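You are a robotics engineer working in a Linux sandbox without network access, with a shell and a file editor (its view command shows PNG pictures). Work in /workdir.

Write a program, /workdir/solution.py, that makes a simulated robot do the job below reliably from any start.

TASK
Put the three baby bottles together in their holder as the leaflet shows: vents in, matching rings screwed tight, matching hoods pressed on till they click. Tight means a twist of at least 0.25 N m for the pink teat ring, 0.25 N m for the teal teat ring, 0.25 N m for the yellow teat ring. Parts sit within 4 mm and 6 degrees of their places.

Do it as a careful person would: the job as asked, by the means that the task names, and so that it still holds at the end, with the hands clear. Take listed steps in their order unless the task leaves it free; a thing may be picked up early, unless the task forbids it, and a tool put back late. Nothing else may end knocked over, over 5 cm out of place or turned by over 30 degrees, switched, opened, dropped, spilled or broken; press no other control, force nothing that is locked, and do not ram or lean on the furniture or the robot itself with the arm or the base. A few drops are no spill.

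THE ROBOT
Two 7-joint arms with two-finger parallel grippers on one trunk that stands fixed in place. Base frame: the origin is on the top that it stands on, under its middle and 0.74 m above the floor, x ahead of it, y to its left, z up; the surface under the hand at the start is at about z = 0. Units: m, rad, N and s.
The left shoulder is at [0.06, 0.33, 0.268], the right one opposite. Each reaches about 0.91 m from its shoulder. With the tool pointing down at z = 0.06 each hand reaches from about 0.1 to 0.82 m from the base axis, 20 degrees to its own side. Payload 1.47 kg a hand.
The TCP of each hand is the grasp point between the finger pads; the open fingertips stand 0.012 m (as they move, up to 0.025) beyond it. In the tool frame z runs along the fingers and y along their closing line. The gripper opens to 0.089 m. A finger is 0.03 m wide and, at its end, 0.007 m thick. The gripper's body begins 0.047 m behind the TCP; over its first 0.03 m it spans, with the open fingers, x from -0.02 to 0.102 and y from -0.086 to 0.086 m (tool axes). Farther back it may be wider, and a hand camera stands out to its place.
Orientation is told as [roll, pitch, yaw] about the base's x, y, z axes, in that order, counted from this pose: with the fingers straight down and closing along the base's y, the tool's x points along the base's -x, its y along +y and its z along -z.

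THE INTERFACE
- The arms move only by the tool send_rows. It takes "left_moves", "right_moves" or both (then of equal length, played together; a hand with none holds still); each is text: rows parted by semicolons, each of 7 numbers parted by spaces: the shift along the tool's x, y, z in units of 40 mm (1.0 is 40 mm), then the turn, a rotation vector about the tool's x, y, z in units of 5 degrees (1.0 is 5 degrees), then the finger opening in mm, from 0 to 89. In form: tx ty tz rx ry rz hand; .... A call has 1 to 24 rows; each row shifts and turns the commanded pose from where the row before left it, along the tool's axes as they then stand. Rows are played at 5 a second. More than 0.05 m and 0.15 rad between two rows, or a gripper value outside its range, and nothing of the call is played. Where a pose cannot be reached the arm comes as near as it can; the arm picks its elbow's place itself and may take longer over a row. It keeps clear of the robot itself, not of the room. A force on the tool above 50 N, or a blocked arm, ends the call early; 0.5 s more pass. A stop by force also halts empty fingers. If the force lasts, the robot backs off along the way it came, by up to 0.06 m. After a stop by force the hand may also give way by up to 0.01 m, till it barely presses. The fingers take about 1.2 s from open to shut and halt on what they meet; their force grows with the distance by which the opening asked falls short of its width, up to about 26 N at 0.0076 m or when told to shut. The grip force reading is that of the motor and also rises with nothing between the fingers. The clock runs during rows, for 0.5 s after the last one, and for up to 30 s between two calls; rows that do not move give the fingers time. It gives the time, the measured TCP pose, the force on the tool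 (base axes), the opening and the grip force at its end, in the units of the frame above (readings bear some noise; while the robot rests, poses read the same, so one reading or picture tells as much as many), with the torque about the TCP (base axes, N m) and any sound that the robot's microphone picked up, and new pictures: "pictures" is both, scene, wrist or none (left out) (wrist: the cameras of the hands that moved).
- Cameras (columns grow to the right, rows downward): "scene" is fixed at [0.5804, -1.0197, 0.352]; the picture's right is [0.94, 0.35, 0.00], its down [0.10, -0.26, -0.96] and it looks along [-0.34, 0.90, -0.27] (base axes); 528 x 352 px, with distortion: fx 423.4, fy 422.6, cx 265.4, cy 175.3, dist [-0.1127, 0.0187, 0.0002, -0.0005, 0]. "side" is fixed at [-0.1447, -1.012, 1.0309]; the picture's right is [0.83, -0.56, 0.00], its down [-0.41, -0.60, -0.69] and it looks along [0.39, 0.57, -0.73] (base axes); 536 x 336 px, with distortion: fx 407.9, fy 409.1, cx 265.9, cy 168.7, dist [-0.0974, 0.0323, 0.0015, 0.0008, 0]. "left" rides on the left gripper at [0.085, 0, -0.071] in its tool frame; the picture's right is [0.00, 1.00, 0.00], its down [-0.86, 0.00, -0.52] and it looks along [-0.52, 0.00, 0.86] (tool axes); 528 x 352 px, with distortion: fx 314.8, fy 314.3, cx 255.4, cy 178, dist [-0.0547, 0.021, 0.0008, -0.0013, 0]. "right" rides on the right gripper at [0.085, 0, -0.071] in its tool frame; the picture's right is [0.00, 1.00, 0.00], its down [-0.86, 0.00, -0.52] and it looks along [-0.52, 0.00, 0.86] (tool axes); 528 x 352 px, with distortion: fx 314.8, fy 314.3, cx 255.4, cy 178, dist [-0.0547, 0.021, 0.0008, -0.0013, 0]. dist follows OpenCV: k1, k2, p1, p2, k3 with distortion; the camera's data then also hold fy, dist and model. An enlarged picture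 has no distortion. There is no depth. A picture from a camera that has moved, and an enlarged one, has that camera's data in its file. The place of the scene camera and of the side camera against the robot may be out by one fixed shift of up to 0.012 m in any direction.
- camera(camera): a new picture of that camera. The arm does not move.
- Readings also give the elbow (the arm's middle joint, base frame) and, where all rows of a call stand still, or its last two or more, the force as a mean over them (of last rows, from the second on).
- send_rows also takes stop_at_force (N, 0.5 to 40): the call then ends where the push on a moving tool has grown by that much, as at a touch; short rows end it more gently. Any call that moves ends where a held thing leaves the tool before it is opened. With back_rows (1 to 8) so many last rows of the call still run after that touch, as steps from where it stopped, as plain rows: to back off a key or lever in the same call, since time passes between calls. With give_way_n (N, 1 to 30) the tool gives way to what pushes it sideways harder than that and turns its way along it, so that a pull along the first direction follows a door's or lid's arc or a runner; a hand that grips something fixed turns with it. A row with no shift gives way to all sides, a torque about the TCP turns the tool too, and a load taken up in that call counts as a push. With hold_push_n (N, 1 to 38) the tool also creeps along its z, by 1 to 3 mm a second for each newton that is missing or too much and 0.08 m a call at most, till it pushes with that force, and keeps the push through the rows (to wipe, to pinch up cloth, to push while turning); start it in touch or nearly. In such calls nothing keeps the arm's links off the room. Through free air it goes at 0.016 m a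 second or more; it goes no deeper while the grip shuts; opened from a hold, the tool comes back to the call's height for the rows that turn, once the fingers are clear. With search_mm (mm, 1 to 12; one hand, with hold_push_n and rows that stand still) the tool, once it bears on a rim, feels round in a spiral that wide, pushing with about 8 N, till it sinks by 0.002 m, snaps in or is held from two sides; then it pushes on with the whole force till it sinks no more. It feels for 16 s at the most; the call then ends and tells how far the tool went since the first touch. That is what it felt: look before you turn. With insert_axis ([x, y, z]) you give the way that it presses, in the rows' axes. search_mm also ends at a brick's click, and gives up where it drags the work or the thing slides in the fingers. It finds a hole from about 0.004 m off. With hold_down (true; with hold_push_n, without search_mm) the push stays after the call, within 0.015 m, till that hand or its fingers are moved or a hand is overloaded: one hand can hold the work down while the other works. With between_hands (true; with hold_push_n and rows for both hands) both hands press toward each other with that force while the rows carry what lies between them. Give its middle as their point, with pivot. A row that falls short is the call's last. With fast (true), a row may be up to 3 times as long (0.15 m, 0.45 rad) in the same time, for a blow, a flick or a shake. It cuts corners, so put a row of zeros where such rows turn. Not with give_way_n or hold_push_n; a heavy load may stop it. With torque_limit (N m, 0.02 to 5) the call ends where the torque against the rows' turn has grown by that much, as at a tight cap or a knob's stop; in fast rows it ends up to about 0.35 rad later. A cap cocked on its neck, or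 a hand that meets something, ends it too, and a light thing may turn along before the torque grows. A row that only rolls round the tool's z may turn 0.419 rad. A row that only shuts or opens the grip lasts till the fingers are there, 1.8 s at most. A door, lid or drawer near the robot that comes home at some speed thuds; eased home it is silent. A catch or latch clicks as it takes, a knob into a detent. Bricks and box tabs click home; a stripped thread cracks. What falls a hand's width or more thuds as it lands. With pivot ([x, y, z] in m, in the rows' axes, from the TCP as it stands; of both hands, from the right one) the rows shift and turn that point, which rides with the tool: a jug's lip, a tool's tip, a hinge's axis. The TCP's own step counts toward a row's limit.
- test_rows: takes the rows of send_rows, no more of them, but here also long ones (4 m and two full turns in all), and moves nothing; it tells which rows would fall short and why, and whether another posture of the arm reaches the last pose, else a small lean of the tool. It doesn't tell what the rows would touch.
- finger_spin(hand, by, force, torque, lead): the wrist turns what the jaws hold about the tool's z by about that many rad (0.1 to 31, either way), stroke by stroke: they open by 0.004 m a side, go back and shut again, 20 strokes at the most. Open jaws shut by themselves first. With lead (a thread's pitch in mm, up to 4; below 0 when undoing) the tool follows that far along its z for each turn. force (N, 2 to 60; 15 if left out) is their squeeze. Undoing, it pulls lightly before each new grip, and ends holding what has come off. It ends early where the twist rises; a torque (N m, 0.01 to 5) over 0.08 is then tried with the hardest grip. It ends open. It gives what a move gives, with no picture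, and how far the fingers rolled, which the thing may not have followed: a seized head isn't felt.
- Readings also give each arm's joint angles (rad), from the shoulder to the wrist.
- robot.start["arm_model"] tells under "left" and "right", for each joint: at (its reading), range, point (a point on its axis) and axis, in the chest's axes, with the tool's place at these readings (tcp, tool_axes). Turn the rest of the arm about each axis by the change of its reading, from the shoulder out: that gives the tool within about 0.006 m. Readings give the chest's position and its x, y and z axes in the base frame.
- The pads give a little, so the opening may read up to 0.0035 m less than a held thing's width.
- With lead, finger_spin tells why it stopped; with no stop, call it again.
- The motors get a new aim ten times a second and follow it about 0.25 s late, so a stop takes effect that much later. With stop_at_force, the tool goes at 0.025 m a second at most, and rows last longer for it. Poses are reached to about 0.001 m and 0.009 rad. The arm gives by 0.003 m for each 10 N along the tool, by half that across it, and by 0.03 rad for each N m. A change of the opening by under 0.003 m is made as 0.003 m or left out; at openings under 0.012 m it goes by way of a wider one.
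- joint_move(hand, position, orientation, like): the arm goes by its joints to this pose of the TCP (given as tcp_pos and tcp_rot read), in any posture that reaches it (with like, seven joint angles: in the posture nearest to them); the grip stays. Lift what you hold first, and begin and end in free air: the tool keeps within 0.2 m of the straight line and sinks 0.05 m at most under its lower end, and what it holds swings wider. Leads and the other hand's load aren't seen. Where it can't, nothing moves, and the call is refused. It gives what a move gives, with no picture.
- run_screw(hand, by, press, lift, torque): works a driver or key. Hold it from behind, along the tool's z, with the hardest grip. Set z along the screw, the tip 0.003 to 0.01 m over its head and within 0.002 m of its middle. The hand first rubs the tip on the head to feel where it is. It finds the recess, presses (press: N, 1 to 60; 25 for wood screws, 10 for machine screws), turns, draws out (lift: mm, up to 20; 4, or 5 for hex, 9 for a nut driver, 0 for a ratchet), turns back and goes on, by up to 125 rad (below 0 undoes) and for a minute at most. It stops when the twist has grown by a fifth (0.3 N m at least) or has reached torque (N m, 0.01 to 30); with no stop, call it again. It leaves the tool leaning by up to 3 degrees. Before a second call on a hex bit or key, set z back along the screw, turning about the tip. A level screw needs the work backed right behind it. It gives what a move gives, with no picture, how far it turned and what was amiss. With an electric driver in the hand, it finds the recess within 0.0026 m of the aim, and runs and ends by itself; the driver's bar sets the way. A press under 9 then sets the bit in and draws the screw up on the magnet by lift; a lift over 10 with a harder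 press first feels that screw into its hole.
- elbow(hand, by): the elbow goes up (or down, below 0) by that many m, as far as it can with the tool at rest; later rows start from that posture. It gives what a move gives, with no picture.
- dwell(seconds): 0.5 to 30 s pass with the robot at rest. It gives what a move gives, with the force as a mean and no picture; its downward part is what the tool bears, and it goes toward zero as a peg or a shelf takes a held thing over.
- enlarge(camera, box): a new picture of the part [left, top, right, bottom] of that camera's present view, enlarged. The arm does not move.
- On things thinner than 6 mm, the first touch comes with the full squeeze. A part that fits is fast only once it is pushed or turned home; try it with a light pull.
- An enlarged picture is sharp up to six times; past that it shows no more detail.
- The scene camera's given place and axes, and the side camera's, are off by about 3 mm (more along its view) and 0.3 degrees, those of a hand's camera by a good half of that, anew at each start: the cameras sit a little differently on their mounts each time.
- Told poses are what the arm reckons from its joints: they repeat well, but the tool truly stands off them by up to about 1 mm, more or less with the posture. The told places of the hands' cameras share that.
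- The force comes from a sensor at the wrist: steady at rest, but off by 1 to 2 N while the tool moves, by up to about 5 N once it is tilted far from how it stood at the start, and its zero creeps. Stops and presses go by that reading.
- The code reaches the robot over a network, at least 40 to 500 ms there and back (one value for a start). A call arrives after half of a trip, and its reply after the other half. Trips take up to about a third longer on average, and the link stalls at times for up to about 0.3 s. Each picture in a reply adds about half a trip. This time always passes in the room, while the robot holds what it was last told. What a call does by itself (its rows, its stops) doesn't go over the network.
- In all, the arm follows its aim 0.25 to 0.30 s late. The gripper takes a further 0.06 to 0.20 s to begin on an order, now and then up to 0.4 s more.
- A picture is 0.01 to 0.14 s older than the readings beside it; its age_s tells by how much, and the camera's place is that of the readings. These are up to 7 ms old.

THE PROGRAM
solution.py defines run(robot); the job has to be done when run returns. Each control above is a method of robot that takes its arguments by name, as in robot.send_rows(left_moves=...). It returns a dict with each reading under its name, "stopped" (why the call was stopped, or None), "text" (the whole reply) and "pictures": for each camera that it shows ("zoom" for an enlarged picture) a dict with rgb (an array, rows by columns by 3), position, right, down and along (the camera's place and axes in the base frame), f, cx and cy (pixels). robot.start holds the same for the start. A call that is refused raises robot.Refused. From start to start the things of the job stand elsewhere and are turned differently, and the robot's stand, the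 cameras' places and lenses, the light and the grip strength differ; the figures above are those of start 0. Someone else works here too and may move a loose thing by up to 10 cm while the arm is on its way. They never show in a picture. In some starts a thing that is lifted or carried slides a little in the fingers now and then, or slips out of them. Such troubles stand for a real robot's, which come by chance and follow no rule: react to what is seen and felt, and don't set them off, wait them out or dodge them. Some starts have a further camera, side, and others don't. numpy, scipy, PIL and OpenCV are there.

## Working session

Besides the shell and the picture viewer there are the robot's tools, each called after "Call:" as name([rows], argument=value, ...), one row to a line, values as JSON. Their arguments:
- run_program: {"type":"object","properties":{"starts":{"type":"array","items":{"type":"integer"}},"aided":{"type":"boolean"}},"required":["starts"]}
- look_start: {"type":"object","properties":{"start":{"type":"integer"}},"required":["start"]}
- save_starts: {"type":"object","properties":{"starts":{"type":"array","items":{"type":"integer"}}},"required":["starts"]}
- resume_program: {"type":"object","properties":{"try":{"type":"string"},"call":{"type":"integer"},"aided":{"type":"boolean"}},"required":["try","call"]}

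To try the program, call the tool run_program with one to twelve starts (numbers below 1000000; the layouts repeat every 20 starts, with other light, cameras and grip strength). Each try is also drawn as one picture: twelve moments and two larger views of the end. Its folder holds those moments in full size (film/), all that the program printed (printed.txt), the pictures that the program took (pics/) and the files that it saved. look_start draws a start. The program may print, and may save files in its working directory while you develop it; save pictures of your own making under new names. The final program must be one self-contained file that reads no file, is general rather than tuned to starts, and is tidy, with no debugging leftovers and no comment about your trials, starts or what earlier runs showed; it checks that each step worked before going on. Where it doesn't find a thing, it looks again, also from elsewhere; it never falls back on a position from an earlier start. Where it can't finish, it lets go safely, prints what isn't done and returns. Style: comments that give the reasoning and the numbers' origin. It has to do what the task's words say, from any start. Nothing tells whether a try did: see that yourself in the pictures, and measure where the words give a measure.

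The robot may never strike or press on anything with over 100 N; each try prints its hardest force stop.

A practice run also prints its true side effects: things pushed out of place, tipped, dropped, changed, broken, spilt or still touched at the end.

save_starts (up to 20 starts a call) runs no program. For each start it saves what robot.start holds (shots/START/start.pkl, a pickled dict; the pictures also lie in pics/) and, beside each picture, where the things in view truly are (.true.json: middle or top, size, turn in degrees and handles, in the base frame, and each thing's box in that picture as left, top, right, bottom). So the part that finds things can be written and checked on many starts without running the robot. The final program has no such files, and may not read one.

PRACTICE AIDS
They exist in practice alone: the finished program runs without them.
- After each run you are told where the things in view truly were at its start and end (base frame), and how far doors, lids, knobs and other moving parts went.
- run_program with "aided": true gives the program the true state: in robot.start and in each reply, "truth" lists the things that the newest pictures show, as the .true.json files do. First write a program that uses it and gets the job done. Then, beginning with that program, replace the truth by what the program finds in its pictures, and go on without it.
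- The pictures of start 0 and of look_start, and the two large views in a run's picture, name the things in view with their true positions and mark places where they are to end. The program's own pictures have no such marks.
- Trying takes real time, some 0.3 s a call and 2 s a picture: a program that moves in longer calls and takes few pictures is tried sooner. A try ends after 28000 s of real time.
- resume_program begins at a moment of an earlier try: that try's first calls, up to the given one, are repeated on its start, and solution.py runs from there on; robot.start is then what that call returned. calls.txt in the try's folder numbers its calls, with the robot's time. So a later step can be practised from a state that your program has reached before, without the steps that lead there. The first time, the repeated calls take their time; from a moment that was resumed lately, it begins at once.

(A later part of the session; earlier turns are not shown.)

Call:
run_program(starts=[0,1,2,3,4,5,9,10,12,13,15,19], aided=true)

```text
start 0: the program ran to its end; ended at 957 s after 598 calls; force stops 0; side effects: none; picture: runs/024_start0/film.png
truly, at the start (base frame, m): bottle holder middle [0.313, -0.167, 0.016], turned -88.0 degrees; pink bottle middle [0.358, 0.124, 0.059], turned 72.0 degrees; vent tube middle [0.555, 0.246, 0.013], turned -32.0 degrees; teal bottle middle [0.243, 0.066, 0.059], turned 41.0 degrees; vent tube middle [0.43, -0.093, 0.013], turned 143.0 degrees; yellow bottle middle [0.165, -0.072, 0.059], turned 65.0 degrees; vent tube middle [0.517, -0.163, 0.013], turned -169.0 degrees; pink teat ring middle [0.076, -0.432, 0.031], turned -81.0 degrees; pink bottle hood middle [0.411, -0.531, 0.026], turned 150.0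 degrees; teal teat ring middle [0.446, -0.421, 0.031], turned 90.0 degrees; teal bottle hood middle [0.169, -0.407, 0.026], turned -88.0 degrees; yellow teat ring middle [0.133, -0.169, 0.031], turned -109.0 degrees; yellow bottle hood middle [0.25, -0.503, 0.026], turned 56.0 degrees; vent stand middle [0.457, 0.115, 0.052], turned -88.0 degrees; leaflet middle [0.666, -0.167, 0.133], turned -90.0 degrees
truly, at the end (base frame, m): bottle holder middle [0.312, -0.167, 0.016], turned -87.0 degrees; pink bottle middle [0.309, -0.081, 0.067], turned 45.0 degrees; vent tube middle [0.317, -0.254, 0.084], turned -20.0 degrees; teal bottle middle [0.313, -0.167, 0.067], turned 42.0 degrees; vent tube middle [0.309, -0.082, 0.083], turned -23.0 degrees; yellow bottle middle [0.317, -0.253, 0.067], turned 71.0 degrees; vent tube middle [0.313, -0.167, 0.084], turned -71.0 degrees; pink teat ring middle [0.309, -0.081, 0.143], turned -168.0 degrees; pink bottle hood middle [0.411, -0.531, 0.026], turned 150.0 degrees; teal teat ring middle [0.453, -0.03, 0.032], turned 175.0 degrees; teal bottle hood middle [0.169, -0.407, 0.026], turned -88.0 degrees; yellow teat ring middle [0.133, -0.169, 0.031], turned -109.0 degrees; yellow bottle hood middle [0.25, -0.503, 0.026], turned 56.0 degrees; leaflet middle [0.666, -0.167, 0.133], turned -90.0 degrees; vent stand middle [0.457, 0.115, 0.052], turned -88.0 degrees
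t=957 cpu=68 calls=599 pics=119 the right arm was stopped: stopped (right hand): the held thing left the tool; the commanded pose is now the m | the blue vent has slipped out. | the yellow bottle is not in its place. | the teal teat ring has slipped out. | the teal teat ring is not where it was. | the right arm was stopped: stopped (right hand): the held thing left the tool; the commanded pose is now the m | the teal teat ring has slipped out. |                                             ^^^^^^^^^^^^^^^^^^^^^^^^^^^^^^^
RuntimeError: dev limit

start 1: the program ran to its end; ended at 1103 s after 704 calls; force stops 0; side effects: none; picture: runs/024_start1/film.png
truly, at the start (base frame, m): bottle holder middle [0.306, -0.09, 0.016], turned -97.0 degrees; pink bottle middle [0.167, 0.142, 0.059], turned -110.0 degrees; vent tube middle [0.175, 0.468, 0.013], turned 41.0 degrees; teal bottle middle [0.285, 0.113, 0.059], turned -139.0 degrees; vent tube middle [0.33, 0.562, 0.013], turned -1.0 degrees; yellow bottle middle [0.476, 0.141, 0.059], turned 176.0 degrees; vent tube middle [0.482, 0.442, 0.013], turned 47.0 degrees; pink teat ring middle [0.354, -0.439, 0.031], turned -109.0 degrees; pink bottle hood middle [0.137, -0.221, 0.026], turned -135.0 degrees; teal teat ring middle [0.174, -0.036, 0.031], turned -93.0 degrees; teal bottle hood middle [0.452, -0.341, 0.026], turned -85.0 degrees; yellow teat ring middle [0.501, -0.01, 0.031], turned 145.0 degrees; yellow bottle hood middle [0.433, -0.227, 0.026], turned 15.0 degrees; vent stand middle [0.405, 0.396, 0.052], turned -85.0 degrees; leaflet middle [0.675, -0.039, 0.133], turned -86.0 degrees
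truly, at the end (base frame, m): bottle holder middle [0.307, -0.09, 0.016], turned -98.0 degrees; pink bottle middle [0.319, -0.005, 0.067], turned -123.0 degrees; teal bottle middle [0.308, -0.09, 0.067], turned -154.0 degrees; vent tube middle [0.296, -0.176, 0.084], turned -94.0 degrees; yellow bottle middle [0.296, -0.176, 0.067], turned 131.0 degrees; vent tube middle [0.308, -0.09, 0.084], turned -93.0 degrees; pink teat ring middle [0.319, -0.005, 0.143], turned 118.0 degrees; pink bottle hood middle [0.137, -0.221, 0.026], turned -135.0 degrees; teal teat ring middle [0.308, -0.09, 0.15], turned -78.0 degrees; teal bottle hood middle [0.452, -0.341, 0.026], turned -85.0 degrees; yellow teat ring middle [0.509, -0.011, 0.031], turned 145.0 degrees; yellow bottle hood middle [0.433, -0.227, 0.026], turned 15.0 degrees
t=1103 cpu=70 calls=705 pics=125 something has been moved. | the blue vent is a little off. | the teal teat ring is not in its place. | the teal teat ring is not in its place. | the teal teat ring is not in its place. | the teal teat ring is not in its place. |                                             ^^^^^^^^^^^^^^^^^^^^^^^^^^^^^^^
RuntimeError: dev limit

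start 2: the program ran to its end; ended at 1104 s after 700 calls; force stops 1, the hardest at 53 N; side effects: none; picture: runs/024_start2/film.png
truly, at the start (base frame, m): bottle holder middle [0.381, -0.191, 0.016], turned -22.0 degrees; pink bottle middle [0.437, -0.048, 0.059], turned -129.0 degrees; vent tube middle [0.44, 0.273, 0.013], turned -81.0 degrees; teal bottle middle [0.397, 0.378, 0.059], turned -96.0 degrees; vent tube middle [0.205, 0.236, 0.013], turned -105.0 degrees; yellow bottle middle [0.296, -0.003, 0.059], turned -80.0 degrees; vent tube middle [0.288, 0.156, 0.013], turned 116.0 degrees; pink teat ring middle [0.221, -0.501, 0.031], turned 19.0 degrees; pink bottle hood middle [0.108, -0.535, 0.026], turned -137.0 degrees; teal teat ring middle [0.272, -0.392, 0.031], turned 72.0 degrees; teal bottle hood middle [0.469, -0.467, 0.026], turned 38.0 degrees; yellow teat ring middle [0.377, -0.436, 0.031], turned -12.0 degrees; yellow bottle hood middle [0.071, -0.224, 0.026], turned -90.0 degrees; vent stand middle [0.464, 0.138, 0.052], turned -101.0 degrees; leaflet middle [0.67, -0.127, 0.133], turned -91.0 degrees
truly, at the end (base frame, m): bottle holder middle [0.392, -0.206, 0.016], turned -22.0 degrees; pink bottle middle [0.312, -0.172, 0.067], turned -148.0 degrees; vent tube middle [0.472, -0.238, 0.084], turned 23.0 degrees; teal bottle middle [0.398, -0.218, 0.074], turned 171.0 degrees; vent tube middle [0.4, -0.222, 0.089], turned -54.0 degrees; yellow bottle middle [0.472, -0.238, 0.067], turned -81.0 degrees; vent tube middle [0.312, -0.172, 0.083], turned -70.0 degrees; pink teat ring middle [0.312, -0.172, 0.143], turned -85.0 degrees; pink bottle hood middle [0.108, -0.535, 0.026], turned -137.0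 degrees; teal teat ring middle [0.407, -0.238, 0.147], turned -140.0 degrees; teal bottle hood middle [0.469, -0.467, 0.026], turned 38.0 degrees; yellow teat ring middle [0.377, -0.436, 0.031], turned -12.0 degrees; yellow bottle hood middle [0.071, -0.224, 0.026], turned -90.0 degrees
t=1104 cpu=142 calls=701 pics=115 the left hand did not get there: stopped in row 1 (left hand): the force on the tool passed its limit at 53 N  | the yellow bottle is not where it was. |                                             ^^^^^^^^^^^^^^^^^^^^^^^^^^^^^^^
RuntimeError: dev limit

start 3: the program ran to its end; ended at 1101 s after 725 calls; force stops 0; side effects: none; picture: runs/024_start3/film.png
truly, at the start (base frame, m): bottle holder middle [0.315, -0.122, 0.016], turned 91.0 degrees; pink bottle middle [0.456, -0.107, 0.059], turned -134.0 degrees; vent tube middle [0.436, -0.002, 0.013], turned -106.0 degrees; teal bottle middle [0.363, 0.359, 0.059], turned 26.0 degrees; vent tube middle [0.29, 0.228, 0.013], turned -146.0 degrees; yellow bottle middle [0.203, -0.047, 0.059], turned 41.0 degrees; vent tube middle [0.254, 0.156, 0.013], turned 89.0 degrees; pink teat ring middle [0.15, -0.156, 0.031], turned 58.0 degrees; pink bottle hood middle [0.449, -0.252, 0.026], turned 90.0 degrees; teal teat ring middle [0.358, -0.361, 0.031], turned -109.0 degrees; teal bottle hood middle [0.498, -0.36, 0.026], turned 177.0 degrees; yellow teat ring middle [0.195, -0.314, 0.031], turned -13.0 degrees; yellow bottle hood middle [0.129, -0.523, 0.026], turned -97.0 degrees; vent stand middle [0.415, 0.15, 0.052], turned -90.0 degrees; leaflet middle [0.68, -0.159, 0.133], turned -92.0 degrees
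truly, at the end (base frame, m): bottle holder middle [0.315, -0.123, 0.016], turned 91.0 degrees; pink bottle middle [0.317, -0.208, 0.067], turned -150.0 degrees; vent tube middle [0.314, -0.037, 0.083], turned 65.0 degrees; teal bottle middle [0.314, -0.124, 0.067], turned -52.0 degrees; vent tube middle [0.315, -0.123, 0.083], turned -95.0 degrees; yellow bottle middle [0.314, -0.036, 0.067], turned 46.0 degrees; vent tube middle [0.317, -0.208, 0.083], turned -69.0 degrees; pink teat ring middle [0.317, -0.208, 0.143], turned -148.0 degrees; pink bottle hood middle [0.449, -0.252, 0.026], turned 90.0 degrees; teal teat ring middle [0.314, -0.124, 0.143], turned 93.0 degrees; teal bottle hood middle [0.498, -0.36, 0.026], turned 177.0 degrees; yellow teat ring middle [0.314, -0.036, 0.143], turned -172.0 degrees; yellow bottle hood middle [0.129, -0.523, 0.026], turned -97.0 degrees; leaflet middle [0.68, -0.159, 0.133], turned -92.0 degrees
t=1101 cpu=47 calls=726 pics=86 the fingers have missed the pink hood. |                                             ^^^^^^^^^^^^^^^^^^^^^^^^^^^^^^^
RuntimeError: dev limit

start 4: the program ran to its end; ended at 1102 s after 532 calls; force stops 0; side effects: none; picture: runs/024_start4/film.png
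truly, at the start (base frame, m): bottle holder middle [0.241, -0.053, 0.016], turned 166.0 degrees; pink bottle middle [0.128, 0.127, 0.059], turned 69.0 degrees; vent tube middle [0.47, 0.169, 0.015], turned 85.0 degrees; teal bottle middle [0.313, 0.174, 0.059], turned -22.0 degrees; vent tube middle [0.339, 0.357, 0.013], turned 27.0 degrees; yellow bottle middle [0.271, 0.088, 0.059], turned -82.0 degrees; vent tube middle [0.433, -0.084, 0.013], turned 127.0 degrees; pink teat ring middle [0.361, -0.501, 0.031], turned -38.0 degrees; pink bottle hood middle [0.356, -0.378, 0.026], turned 3.0 degrees; teal teat ring middle [0.489, -0.179, 0.031], turned 131.0 degrees; teal bottle hood middle [0.393, -0.267, 0.026], turned 37.0 degrees; yellow teat ring middle [0.189, -0.513, 0.031], turned 14.0 degrees; yellow bottle hood middle [0.27, -0.262, 0.026], turned -44.0 degrees; vent stand middle [0.457, 0.165, 0.052], turned -91.0 degrees; leaflet middle [0.688, -0.113, 0.133], turned -90.0 degrees
truly, at the end (base frame, m): bottle holder middle [0.241, -0.053, 0.016], turned 166.0 degrees; pink bottle middle [0.314, -0.074, 0.074], turned 65.0 degrees; vent tube middle [0.156, -0.033, 0.084], turned -137.0 degrees; teal bottle middle [0.24, -0.054, 0.067], turned 42.0 degrees; vent tube middle [0.31, -0.075, 0.09], turned -69.0 degrees; yellow bottle middle [0.156, -0.033, 0.067], turned -98.0 degrees; vent tube middle [0.24, -0.054, 0.084], turned -134.0 degrees; pink teat ring middle [0.29, 0.125, 0.031], turned 52.0 degrees; pink bottle hood middle [0.356, -0.378, 0.026], turned 3.0 degrees; teal teat ring middle [0.489, -0.179, 0.031], turned 131.0 degrees; teal bottle hood middle [0.393, -0.267, 0.026], turned 37.0 degrees; yellow teat ring middle [0.189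, -0.513, 0.031], turned 14.0 degrees; yellow bottle hood middle [0.27, -0.262, 0.026], turned -44.0 degrees; vent stand middle [0.457, 0.165, 0.052], turned -91.0 degrees
t=1102 cpu=68 calls=533 pics=173 the teal bottle has slipped out. | the blue vent is not in its place. | a part for the pink bottle is missing. | a part for the pink bottle is missing. | a part for the pink bottle is missing. |                                             ^^^^^^^^^^^^^^^^^^^^^^^^^^^^^^^
RuntimeError: dev limit

start 5: the program ran to its end; ended at 1102 s after 535 calls; force stops 0; side effects: none; picture: runs/024_start5/film.png
truly, at the start (base frame, m): bottle holder middle [0.243, -0.146, 0.016], turned -89.0 degrees; pink bottle middle [0.126, -0.07, 0.059], turned -7.0 degrees; vent tube middle [0.394, -0.057, 0.013], turned -34.0 degrees; teal bottle middle [0.329, 0.35, 0.059], turned 161.0 degrees; vent tube middle [0.214, 0.166, 0.013], turned -11.0 degrees; yellow bottle middle [0.031, 0.109, 0.059], turned -173.0 degrees; vent tube middle [0.475, -0.025, 0.013], turned -5.0 degrees; pink teat ring middle [0.088, -0.431, 0.031], turned -138.0 degrees; pink bottle hood middle [0.261, -0.458, 0.026], turned -81.0 degrees; teal teat ring middle [0.438, -0.315, 0.031], turned -55.0 degrees; teal bottle hood middle [0.354, -0.571, 0.026], turned 59.0 degrees; yellow teat ring middle [0.427, -0.42, 0.031], turned -108.0 degrees; yellow bottle hood middle [0.127, -0.208, 0.026], turned -135.0 degrees; leaflet middle [0.625, -0.078, 0.133], turned -85.0 degrees; vent stand middle [0.376, 0.108, 0.052], turned -93.0 degrees
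truly, at the end (base frame, m): bottle holder middle [0.243, -0.146, 0.016], turned -89.0 degrees; pink bottle middle [0.24, -0.06, 0.067], turned 10.0 degrees; vent tube middle [0.245, -0.145, 0.084], turned -50.0 degrees; teal bottle middle [0.244, -0.146, 0.067], turned 86.0 degrees; vent tube middle [0.24, -0.06, 0.083], turned -33.0 degrees; yellow bottle middle [0.245, -0.233, 0.067], turned -23.0 degrees; vent tube middle [0.244, -0.233, 0.084], turned 179.0 degrees; pink teat ring middle [0.24, -0.06, 0.143], turned 141.0 degrees; pink bottle hood middle [0.261, -0.458, 0.026], turned -81.0 degrees; teal teat ring middle [0.244, -0.146, 0.15], turned -9.0 degrees; teal bottle hood middle [0.354, -0.571, 0.026], turned 59.0 degrees; yellow teat ring middle [0.427, -0.42, 0.031], turned -108.0 degrees; yellow bottle hood middle [0.127, -0.208, 0.026], turned -135.0 degrees; vent stand middle [0.376, 0.108, 0.052], turned -93.0 degrees; leaflet middle [0.625, -0.078, 0.133], turned -85.0 degrees
t=1102 cpu=71 calls=536 pics=121 the yellow bottle is not where it was. | the blue vent does not go down. | the blue vent is a little off. | the pink teat ring is not in its place. | the left hand did not get there: out of reach. | the teal teat ring is not in its place. |                                             ^^^^^^^^^^^^^^^^^^^^^^^^^^^^^^^
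RuntimeError: dev limit

start 9: the program ran to its end; ended at 1107 s after 677 calls; force stops 0; side effects: colic teal is still touched; colic teal ring is still touched; picture: runs/024_start9/film.png
truly, at the start (base frame, m): bottle holder middle [0.333, -0.123, 0.016], turned -86.0 degrees; pink bottle middle [0.301, 0.117, 0.059], turned 90.0 degrees; vent tube middle [0.37, 0.318, 0.013], turned -114.0 degrees; teal bottle middle [0.178, 0.277, 0.059], turned -131.0 degrees; vent tube middle [0.199, -0.066, 0.013], turned 49.0 degrees; yellow bottle middle [0.23, 0.03, 0.059], turned -165.0 degrees; vent tube middle [0.398, 0.237, 0.015], turned 93.0 degrees; pink teat ring middle [0.168, -0.412, 0.031], turned 92.0 degrees; pink bottle hood middle [0.195, -0.514, 0.026], turned 102.0 degrees; teal teat ring middle [0.219, -0.264, 0.031], turned 9.0 degrees; teal bottle hood middle [0.401, -0.485, 0.026], turned 118.0 degrees; yellow teat ring middle [0.429, -0.381, 0.031], turned -29.0 degrees; yellow bottle hood middle [0.451, -0.089, 0.026], turned 171.0 degrees; vent stand middle [0.437, 0.146, 0.052], turned -87.0 degrees; leaflet middle [0.692, -0.137, 0.133], turned -89.0 degrees
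truly, at the end (base frame, m): bottle holder middle [0.334, -0.123, 0.016], turned -87.0 degrees; pink bottle middle [0.329, -0.038, 0.067], turned 68.0 degrees; vent tube middle [0.33, -0.038, 0.083], turned -89.0 degrees; teal bottle middle [0.334, -0.124, 0.067], turned 154.0 degrees; vent tube middle [0.339, -0.21, 0.084], turned -73.0 degrees; yellow bottle middle [0.34, -0.21, 0.067], turned -165.0 degrees; vent tube middle [0.334, -0.124, 0.083], turned 164.0 degrees; pink teat ring middle [0.329, -0.038, 0.143], turned -18.0 degrees; pink bottle hood middle [0.195, -0.514, 0.026], turned 102.0 degrees; teal teat ring middle [0.334, -0.124, 0.144], turned -29.0 degrees; teal bottle hood middle [0.401, -0.485, 0.026], turned 118.0 degrees; yellow teat ring middle [0.429, -0.381, 0.031], turned -29.0 degrees; yellow bottle hood middle [0.451, -0.089, 0.026], turned 171.0 degrees; vent stand middle [0.437, 0.146, 0.052], turned -87.0 degrees; leaflet middle [0.692, -0.137, 0.133], turned -89.0 degrees
t=1107 cpu=74 calls=678 pics=135 there is no clear way. | the blue vent does not go down. | the blue vent is a little off. | the yellow bottle is not in its place. | the yellow bottle is not in its place. | the yellow bottle is not in its place. |                                             ^^^^^^^^^^^^^^^^^^^^^^^^^^^^^^^
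RuntimeError: dev limit

start 10: the program ran to its end; ended at 1102 s after 648 calls; force stops 0; side effects: none; picture: runs/024_start10/film.png
truly, at the start (base frame, m): bottle holder middle [0.307, -0.135, 0.016], turned -92.0 degrees; pink bottle middle [0.161, 0.149, 0.059], turned 28.0 degrees; vent tube middle [0.299, 0.055, 0.013], turned -174.0 degrees; teal bottle middle [0.283, 0.306, 0.059], turned 6.0 degrees; vent tube middle [0.488, -0.034, 0.013], turned -80.0 degrees; yellow bottle middle [0.168, -0.188, 0.059], turned -180.0 degrees; vent tube middle [0.383, 0.012, 0.013], turned 92.0 degrees; pink teat ring middle [0.142, -0.437, 0.031], turned 159.0 degrees; pink bottle hood middle [0.368, -0.367, 0.026], turned 136.0 degrees; teal teat ring middle [0.567, -0.503, 0.031], turned 75.0 degrees; teal bottle hood middle [0.253, -0.481, 0.026], turned -127.0 degrees; yellow teat ring middle [0.433, -0.226, 0.031], turned 36.0 degrees; yellow bottle hood middle [0.193, -0.267, 0.026], turned -79.0 degrees; vent stand middle [0.416, 0.142, 0.052], turned -92.0 degrees; leaflet middle [0.672, -0.111, 0.133], turned -86.0 degrees
truly, at the end (base frame, m): bottle holder middle [0.307, -0.135, 0.016], turned -92.0 degrees; pink bottle middle [0.31, -0.049, 0.067], turned 79.0 degrees; vent tube middle [0.31, -0.049, 0.083], turned -164.0 degrees; teal bottle middle [0.307, -0.135, 0.067], turned 3.0 degrees; vent tube middle [0.308, -0.135, 0.083], turned 93.0 degrees; yellow bottle middle [0.304, -0.221, 0.067], turned -180.0 degrees; vent tube middle [0.304, -0.22, 0.084], turned 156.0 degrees; pink teat ring middle [0.31, -0.049, 0.143], turned 47.0 degrees; pink bottle hood middle [0.368, -0.367, 0.026], turned 136.0 degrees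; teal teat ring middle [0.307, -0.135, 0.143], turned -61.0 degrees; teal bottle hood middle [0.253, -0.481, 0.026], turned -127.0 degrees; yellow teat ring middle [0.304, -0.221, 0.15], turned 39.0 degrees; yellow bottle hood middle [0.193, -0.267, 0.026], turned -79.0 degrees; leaflet middle [0.672, -0.111, 0.133], turned -86.0 degrees; vent stand middle [0.416, 0.142, 0.052], turned -92.0 degrees
t=1102 cpu=72 calls=649 pics=118 the blue vent is a little off. |                                             ^^^^^^^^^^^^^^^^^^^^^^^^^^^^^^^
RuntimeError: dev limit

start 12: the program ran to its end; ended at 213 s after 238 calls; force stops 0; side effects: colic teal is still touched; picture: runs/024_start12/film.png
truly, at the start (base frame, m): bottle holder middle [0.235, -0.058, 0.016], turned 158.0 degrees; pink bottle middle [0.456, -0.066, 0.059], turned 9.0 degrees; vent tube middle [0.297, 0.363, 0.057], turned -122.0 degrees; teal bottle middle [0.082, 0.202, 0.059], turned 36.0 degrees; vent tube middle [0.274, 0.3, 0.015], turned -82.0 degrees; yellow bottle middle [0.184, 0.104, 0.059], turned -37.0 degrees; vent tube middle [0.449, 0.296, 0.013], turned 20.0 degrees; pink teat ring middle [0.086, -0.501, 0.031], turned -134.0 degrees; pink bottle hood middle [0.434, -0.359, 0.026], turned 112.0 degrees; teal teat ring middle [0.235, -0.375, 0.031], turned -177.0 degrees; teal bottle hood middle [0.332, -0.532, 0.026], turned 29.0 degrees; yellow teat ring middle [0.309, -0.263, 0.031], turned 108.0 degrees; yellow bottle hood middle [0.192, -0.267, 0.026], turned -140.0 degrees; vent stand middle [0.314, 0.243, 0.052], turned -95.0 degrees; leaflet middle [0.627, -0.016, 0.133], turned -86.0 degrees
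truly, at the end (base frame, m): bottle holder middle [0.235, -0.058, 0.016], turned 158.0 degrees; pink bottle middle [0.315, -0.091, 0.067], turned 8.0 degrees; vent tube middle [0.297, 0.363, 0.057], turned -122.0 degrees; teal bottle middle [0.475, 0.273, 0.767], turned 73.0 degrees; vent tube middle [0.274, 0.3, 0.015], turned -82.0 degrees; yellow bottle middle [0.184, 0.104, 0.059], turned -37.0 degrees; vent tube middle [0.449, 0.296, 0.013], turned 20.0 degrees; pink teat ring middle [0.086, -0.501, 0.031], turned -134.0 degrees; pink bottle hood middle [0.434, -0.359, 0.026], turned 112.0 degrees; teal teat ring middle [0.235, -0.375, 0.031], turned -177.0 degrees; teal bottle hood middle [0.332, -0.532, 0.026], turned 29.0 degrees; yellow teat ring middle [0.309, -0.263, 0.031], turned 108.0 degrees; yellow bottle hood middle [0.192, -0.267, 0.026], turned -140.0 degrees
t=139 cpu=63 calls=239 pics=17 there is no clear way. | there is no clear way. | there is no clear way. | there is no clear way. | there is no clear way. | there is no clear way. | there is no clear way. |                                             ^^^^^^^^^^^^^^^^^^^^^^^^^^^^^^^
RuntimeError: dev limit

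start 13: the program ran to its end; ended at 1100 s after 735 calls; force stops 0; side effects: colic yellow is still touched; colic yellow ring is still touched; picture: runs/024_start13/film.png
truly, at the start (base frame, m): bottle holder middle [0.306, -0.123, 0.016], turned -87.0 degrees; pink bottle middle [0.28, 0.165, 0.059], turned -110.0 degrees; vent tube middle [0.306, 0.086, 0.016], turned 96.0 degrees; teal bottle middle [0.161, 0.25, 0.059], turned -98.0 degrees; vent tube middle [0.497, -0.029, 0.013], turned 15.0 degrees; yellow bottle middle [0.209, 0.065, 0.059], turned 94.0 degrees; vent tube middle [0.413, -0.069, 0.013], turned 139.0 degrees; pink teat ring middle [0.334, -0.477, 0.031], turned -150.0 degrees; pink bottle hood middle [0.444, -0.166, 0.026], turned 162.0 degrees; teal teat ring middle [0.241, -0.514, 0.031], turned -6.0 degrees; teal bottle hood middle [0.501, -0.505, 0.026], turned -60.0 degrees; yellow teat ring middle [0.161, -0.195, 0.031], turned 170.0 degrees; yellow bottle hood middle [0.414, -0.286, 0.026], turned -109.0 degrees; leaflet middle [0.662, -0.233, 0.133], turned -88.0 degrees; vent stand middle [0.379, 0.149, 0.052], turned -90.0 degrees
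truly, at the end (base frame, m): bottle holder middle [0.306, -0.123, 0.016], turned -87.0 degrees; pink bottle middle [0.301, -0.036, 0.067], turned -158.0 degrees; vent tube middle [0.311, -0.209, 0.084], turned -106.0 degrees; teal bottle middle [0.306, -0.124, 0.067], turned 177.0 degrees; vent tube middle [0.306, -0.124, 0.083], turned -69.0 degrees; yellow bottle middle [0.311, -0.209, 0.067], turned 94.0 degrees; vent tube middle [0.301, -0.036, 0.083], turned -179.0 degrees; pink teat ring middle [0.301, -0.036, 0.143], turned 59.0 degrees; pink bottle hood middle [0.444, -0.166, 0.026], turned 162.0 degrees; teal teat ring middle [0.306, -0.124, 0.143], turned -120.0 degrees; teal bottle hood middle [0.501, -0.505, 0.026], turned -60.0 degrees; yellow teat ring middle [0.311, -0.209, 0.149], turned 156.0 degrees; yellow bottle hood middle [0.414, -0.286, 0.026], turned -109.0 degrees; leaflet middle [0.662, -0.233, 0.133], turned -88.0 degrees; vent stand middle [0.379, 0.149, 0.052], turned -90.0 degrees
t=1100 cpu=53 calls=736 pics=84 the right hand did not get there: stopped in row 4 (right hand): the held thing left the tool; the commanded p | the blue vent has slipped out. |                                             ^^^^^^^^^^^^^^^^^^^^^^^^^^^^^^^
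RuntimeError: dev limit

start 15: the program ran to its end; ended at 1101 s after 620 calls; force stops 0; side effects: colic teal is still touched; picture: runs/024_start15/film.png
truly, at the start (base frame, m): bottle holder middle [0.134, -0.037, 0.016], turned 84.0 degrees; pink bottle middle [0.205, 0.344, 0.059], turned 56.0 degrees; vent tube middle [0.341, 0.334, 0.013], turned -38.0 degrees; teal bottle middle [0.139, 0.225, 0.059], turned 168.0 degrees; vent tube middle [0.358, -0.007, 0.013], turned -36.0 degrees; yellow bottle middle [0.273, -0.077, 0.059], turned 96.0 degrees; vent tube middle [0.284, -0.156, 0.013], turned 94.0 degrees; pink teat ring middle [0.28, -0.559, 0.031], turned 25.0 degrees; pink bottle hood middle [0.175, -0.578, 0.026], turned -39.0 degrees; teal teat ring middle [0.22, -0.291, 0.031], turned -162.0 degrees; teal bottle hood middle [0.477, -0.512, 0.026], turned 115.0 degrees; yellow teat ring middle [0.168, -0.469, 0.031], turned -148.0 degrees; yellow bottle hood middle [0.35, -0.377, 0.026], turned 173.0 degrees; leaflet middle [0.563, -0.094, 0.133], turned -85.0 degrees; vent stand middle [0.349, 0.185, 0.052], turned -100.0 degrees
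truly, at the end (base frame, m): bottle holder middle [0.134, -0.037, 0.016], turned 84.0 degrees; pink bottle middle [0.126, -0.122, 0.067], turned 25.0 degrees; vent tube middle [0.281, 0.228, 0.013], turned -30.0 degrees; teal bottle middle [0.135, -0.036, 0.067], turned 33.0 degrees; vent tube middle [0.135, -0.036, 0.084], turned -108.0 degrees; yellow bottle middle [0.143, 0.049, 0.067], turned 51.0 degrees; vent tube middle [0.126, -0.122, 0.083], turned -96.0 degrees; pink teat ring middle [0.126, -0.122, 0.143], turned -47.0 degrees; pink bottle hood middle [0.175, -0.578, 0.026], turned -39.0 degrees; teal teat ring middle [0.135, -0.036, 0.148], turned 114.0 degrees; teal bottle hood middle [0.477, -0.512, 0.026], turned 115.0 degrees; yellow teat ring middle [0.168, -0.469, 0.031], turned -148.0 degrees; yellow bottle hood middle [0.35, -0.377, 0.026], turned 173.0 degrees; vent stand middle [0.349, 0.185, 0.052], turned -100.0 degrees; leaflet middle [0.563, -0.094, 0.133], turned -85.0 degrees
t=1101 cpu=84 calls=621 pics=151 the left hand did not get there: out of reach. | the left hand did not get there: out of reach. |                                             ^^^^^^^^^^^^^^^^^^^^^^^^^^^^^^^
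RuntimeError: dev limit

start 19: the program ran to its end; ended at 1100 s after 642 calls; force stops 0; side effects: colic teal is still touched; colic teal ring is still touched; picture: runs/024_start19/film.png
truly, at the start (base frame, m): bottle holder middle [0.321, -0.133, 0.016], turned -88.0 degrees; pink bottle middle [0.327, 0.181, 0.059], turned -150.0 degrees; vent tube middle [0.44, 0.298, 0.013], turned -92.0 degrees; teal bottle middle [0.241, 0.276, 0.059], turned 103.0 degrees; vent tube middle [0.287, 0.062, 0.013], turned -29.0 degrees; yellow bottle middle [0.465, -0.065, 0.059], turned -100.0 degrees; vent tube middle [0.174, 0.059, 0.013], turned 123.0 degrees; pink teat ring middle [0.417, -0.466, 0.031], turned 175.0 degrees; pink bottle hood middle [0.211, -0.339, 0.026], turned 110.0 degrees; teal teat ring middle [0.402, -0.329, 0.031], turned 105.0 degrees; teal bottle hood middle [0.272, -0.459, 0.026], turned -50.0 degrees; yellow teat ring middle [0.18, -0.188, 0.031], turned 59.0 degrees; yellow bottle hood middle [0.497, -0.279, 0.026], turned 150.0 degrees; vent stand middle [0.444, 0.176, 0.052], turned -82.0 degrees; leaflet middle [0.669, -0.201, 0.133], turned -92.0 degrees
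truly, at the end (base frame, m): bottle holder middle [0.321, -0.132, 0.016], turned -88.0 degrees; pink bottle middle [0.319, -0.047, 0.067], turned 172.0 degrees; vent tube middle [0.324, -0.218, 0.084], turned -64.0 degrees; teal bottle middle [0.322, -0.132, 0.067], turned 59.0 degrees; vent tube middle [0.322, -0.132, 0.084], turned -64.0 degrees; yellow bottle middle [0.325, -0.219, 0.067], turned -114.0 degrees; vent tube middle [0.319, -0.047, 0.083], turned -143.0 degrees; pink teat ring middle [0.319, -0.047, 0.143], turned 49.0 degrees; pink bottle hood middle [0.211, -0.339, 0.026], turned 110.0 degrees; teal teat ring middle [0.322, -0.132, 0.146], turned 166.0 degrees; teal bottle hood middle [0.272, -0.459, 0.026], turned -50.0 degrees; yellow teat ring middle [0.18, -0.188, 0.031], turned 59.0 degrees; yellow bottle hood middle [0.497, -0.279, 0.026], turned 150.0 degrees; vent stand middle [0.444, 0.176, 0.052], turned -82.0 degrees; leaflet middle [0.669, -0.201, 0.133], turned -92.0 degrees
t=1100 cpu=64 calls=643 pics=130 the teal teat ring is not in its place. | the teal teat ring is not in its place. | the teal teat ring is not in its place. | the teal teat ring is not in its place. |                                             ^^^^^^^^^^^^^^^^^^^^^^^^^^^^^^^
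RuntimeError: dev limit
```

```bash
cd /workdir; ls; wc -l src/*.py; ls runs | tail -30
```

```text
data
out
pics
runs
shots
solution.py
src
start0
tools
    68 src/10_geometry.py
   172 src/20_arms.py
   247 src/30_things.py
   378 src/40_vision.py
   287 src/50_motion.py
   247 src/60_eyes.py
   254 src/70_plans.py
   331 src/80_job.py
  1984 total
011_start14
011_start15
011_start16
011_start17
011_start18
011_start19
012_start0
013_start0
014_start0
015_start0
016_start0
017_start0
018_start0
019_start0
020_start0
021_start0
022_start0
023_start0
024_start0
024_start1
024_start10
024_start12
024_start13
024_start15
024_start19
024_start2
024_start3
024_start4
024_start5
024_start9
```

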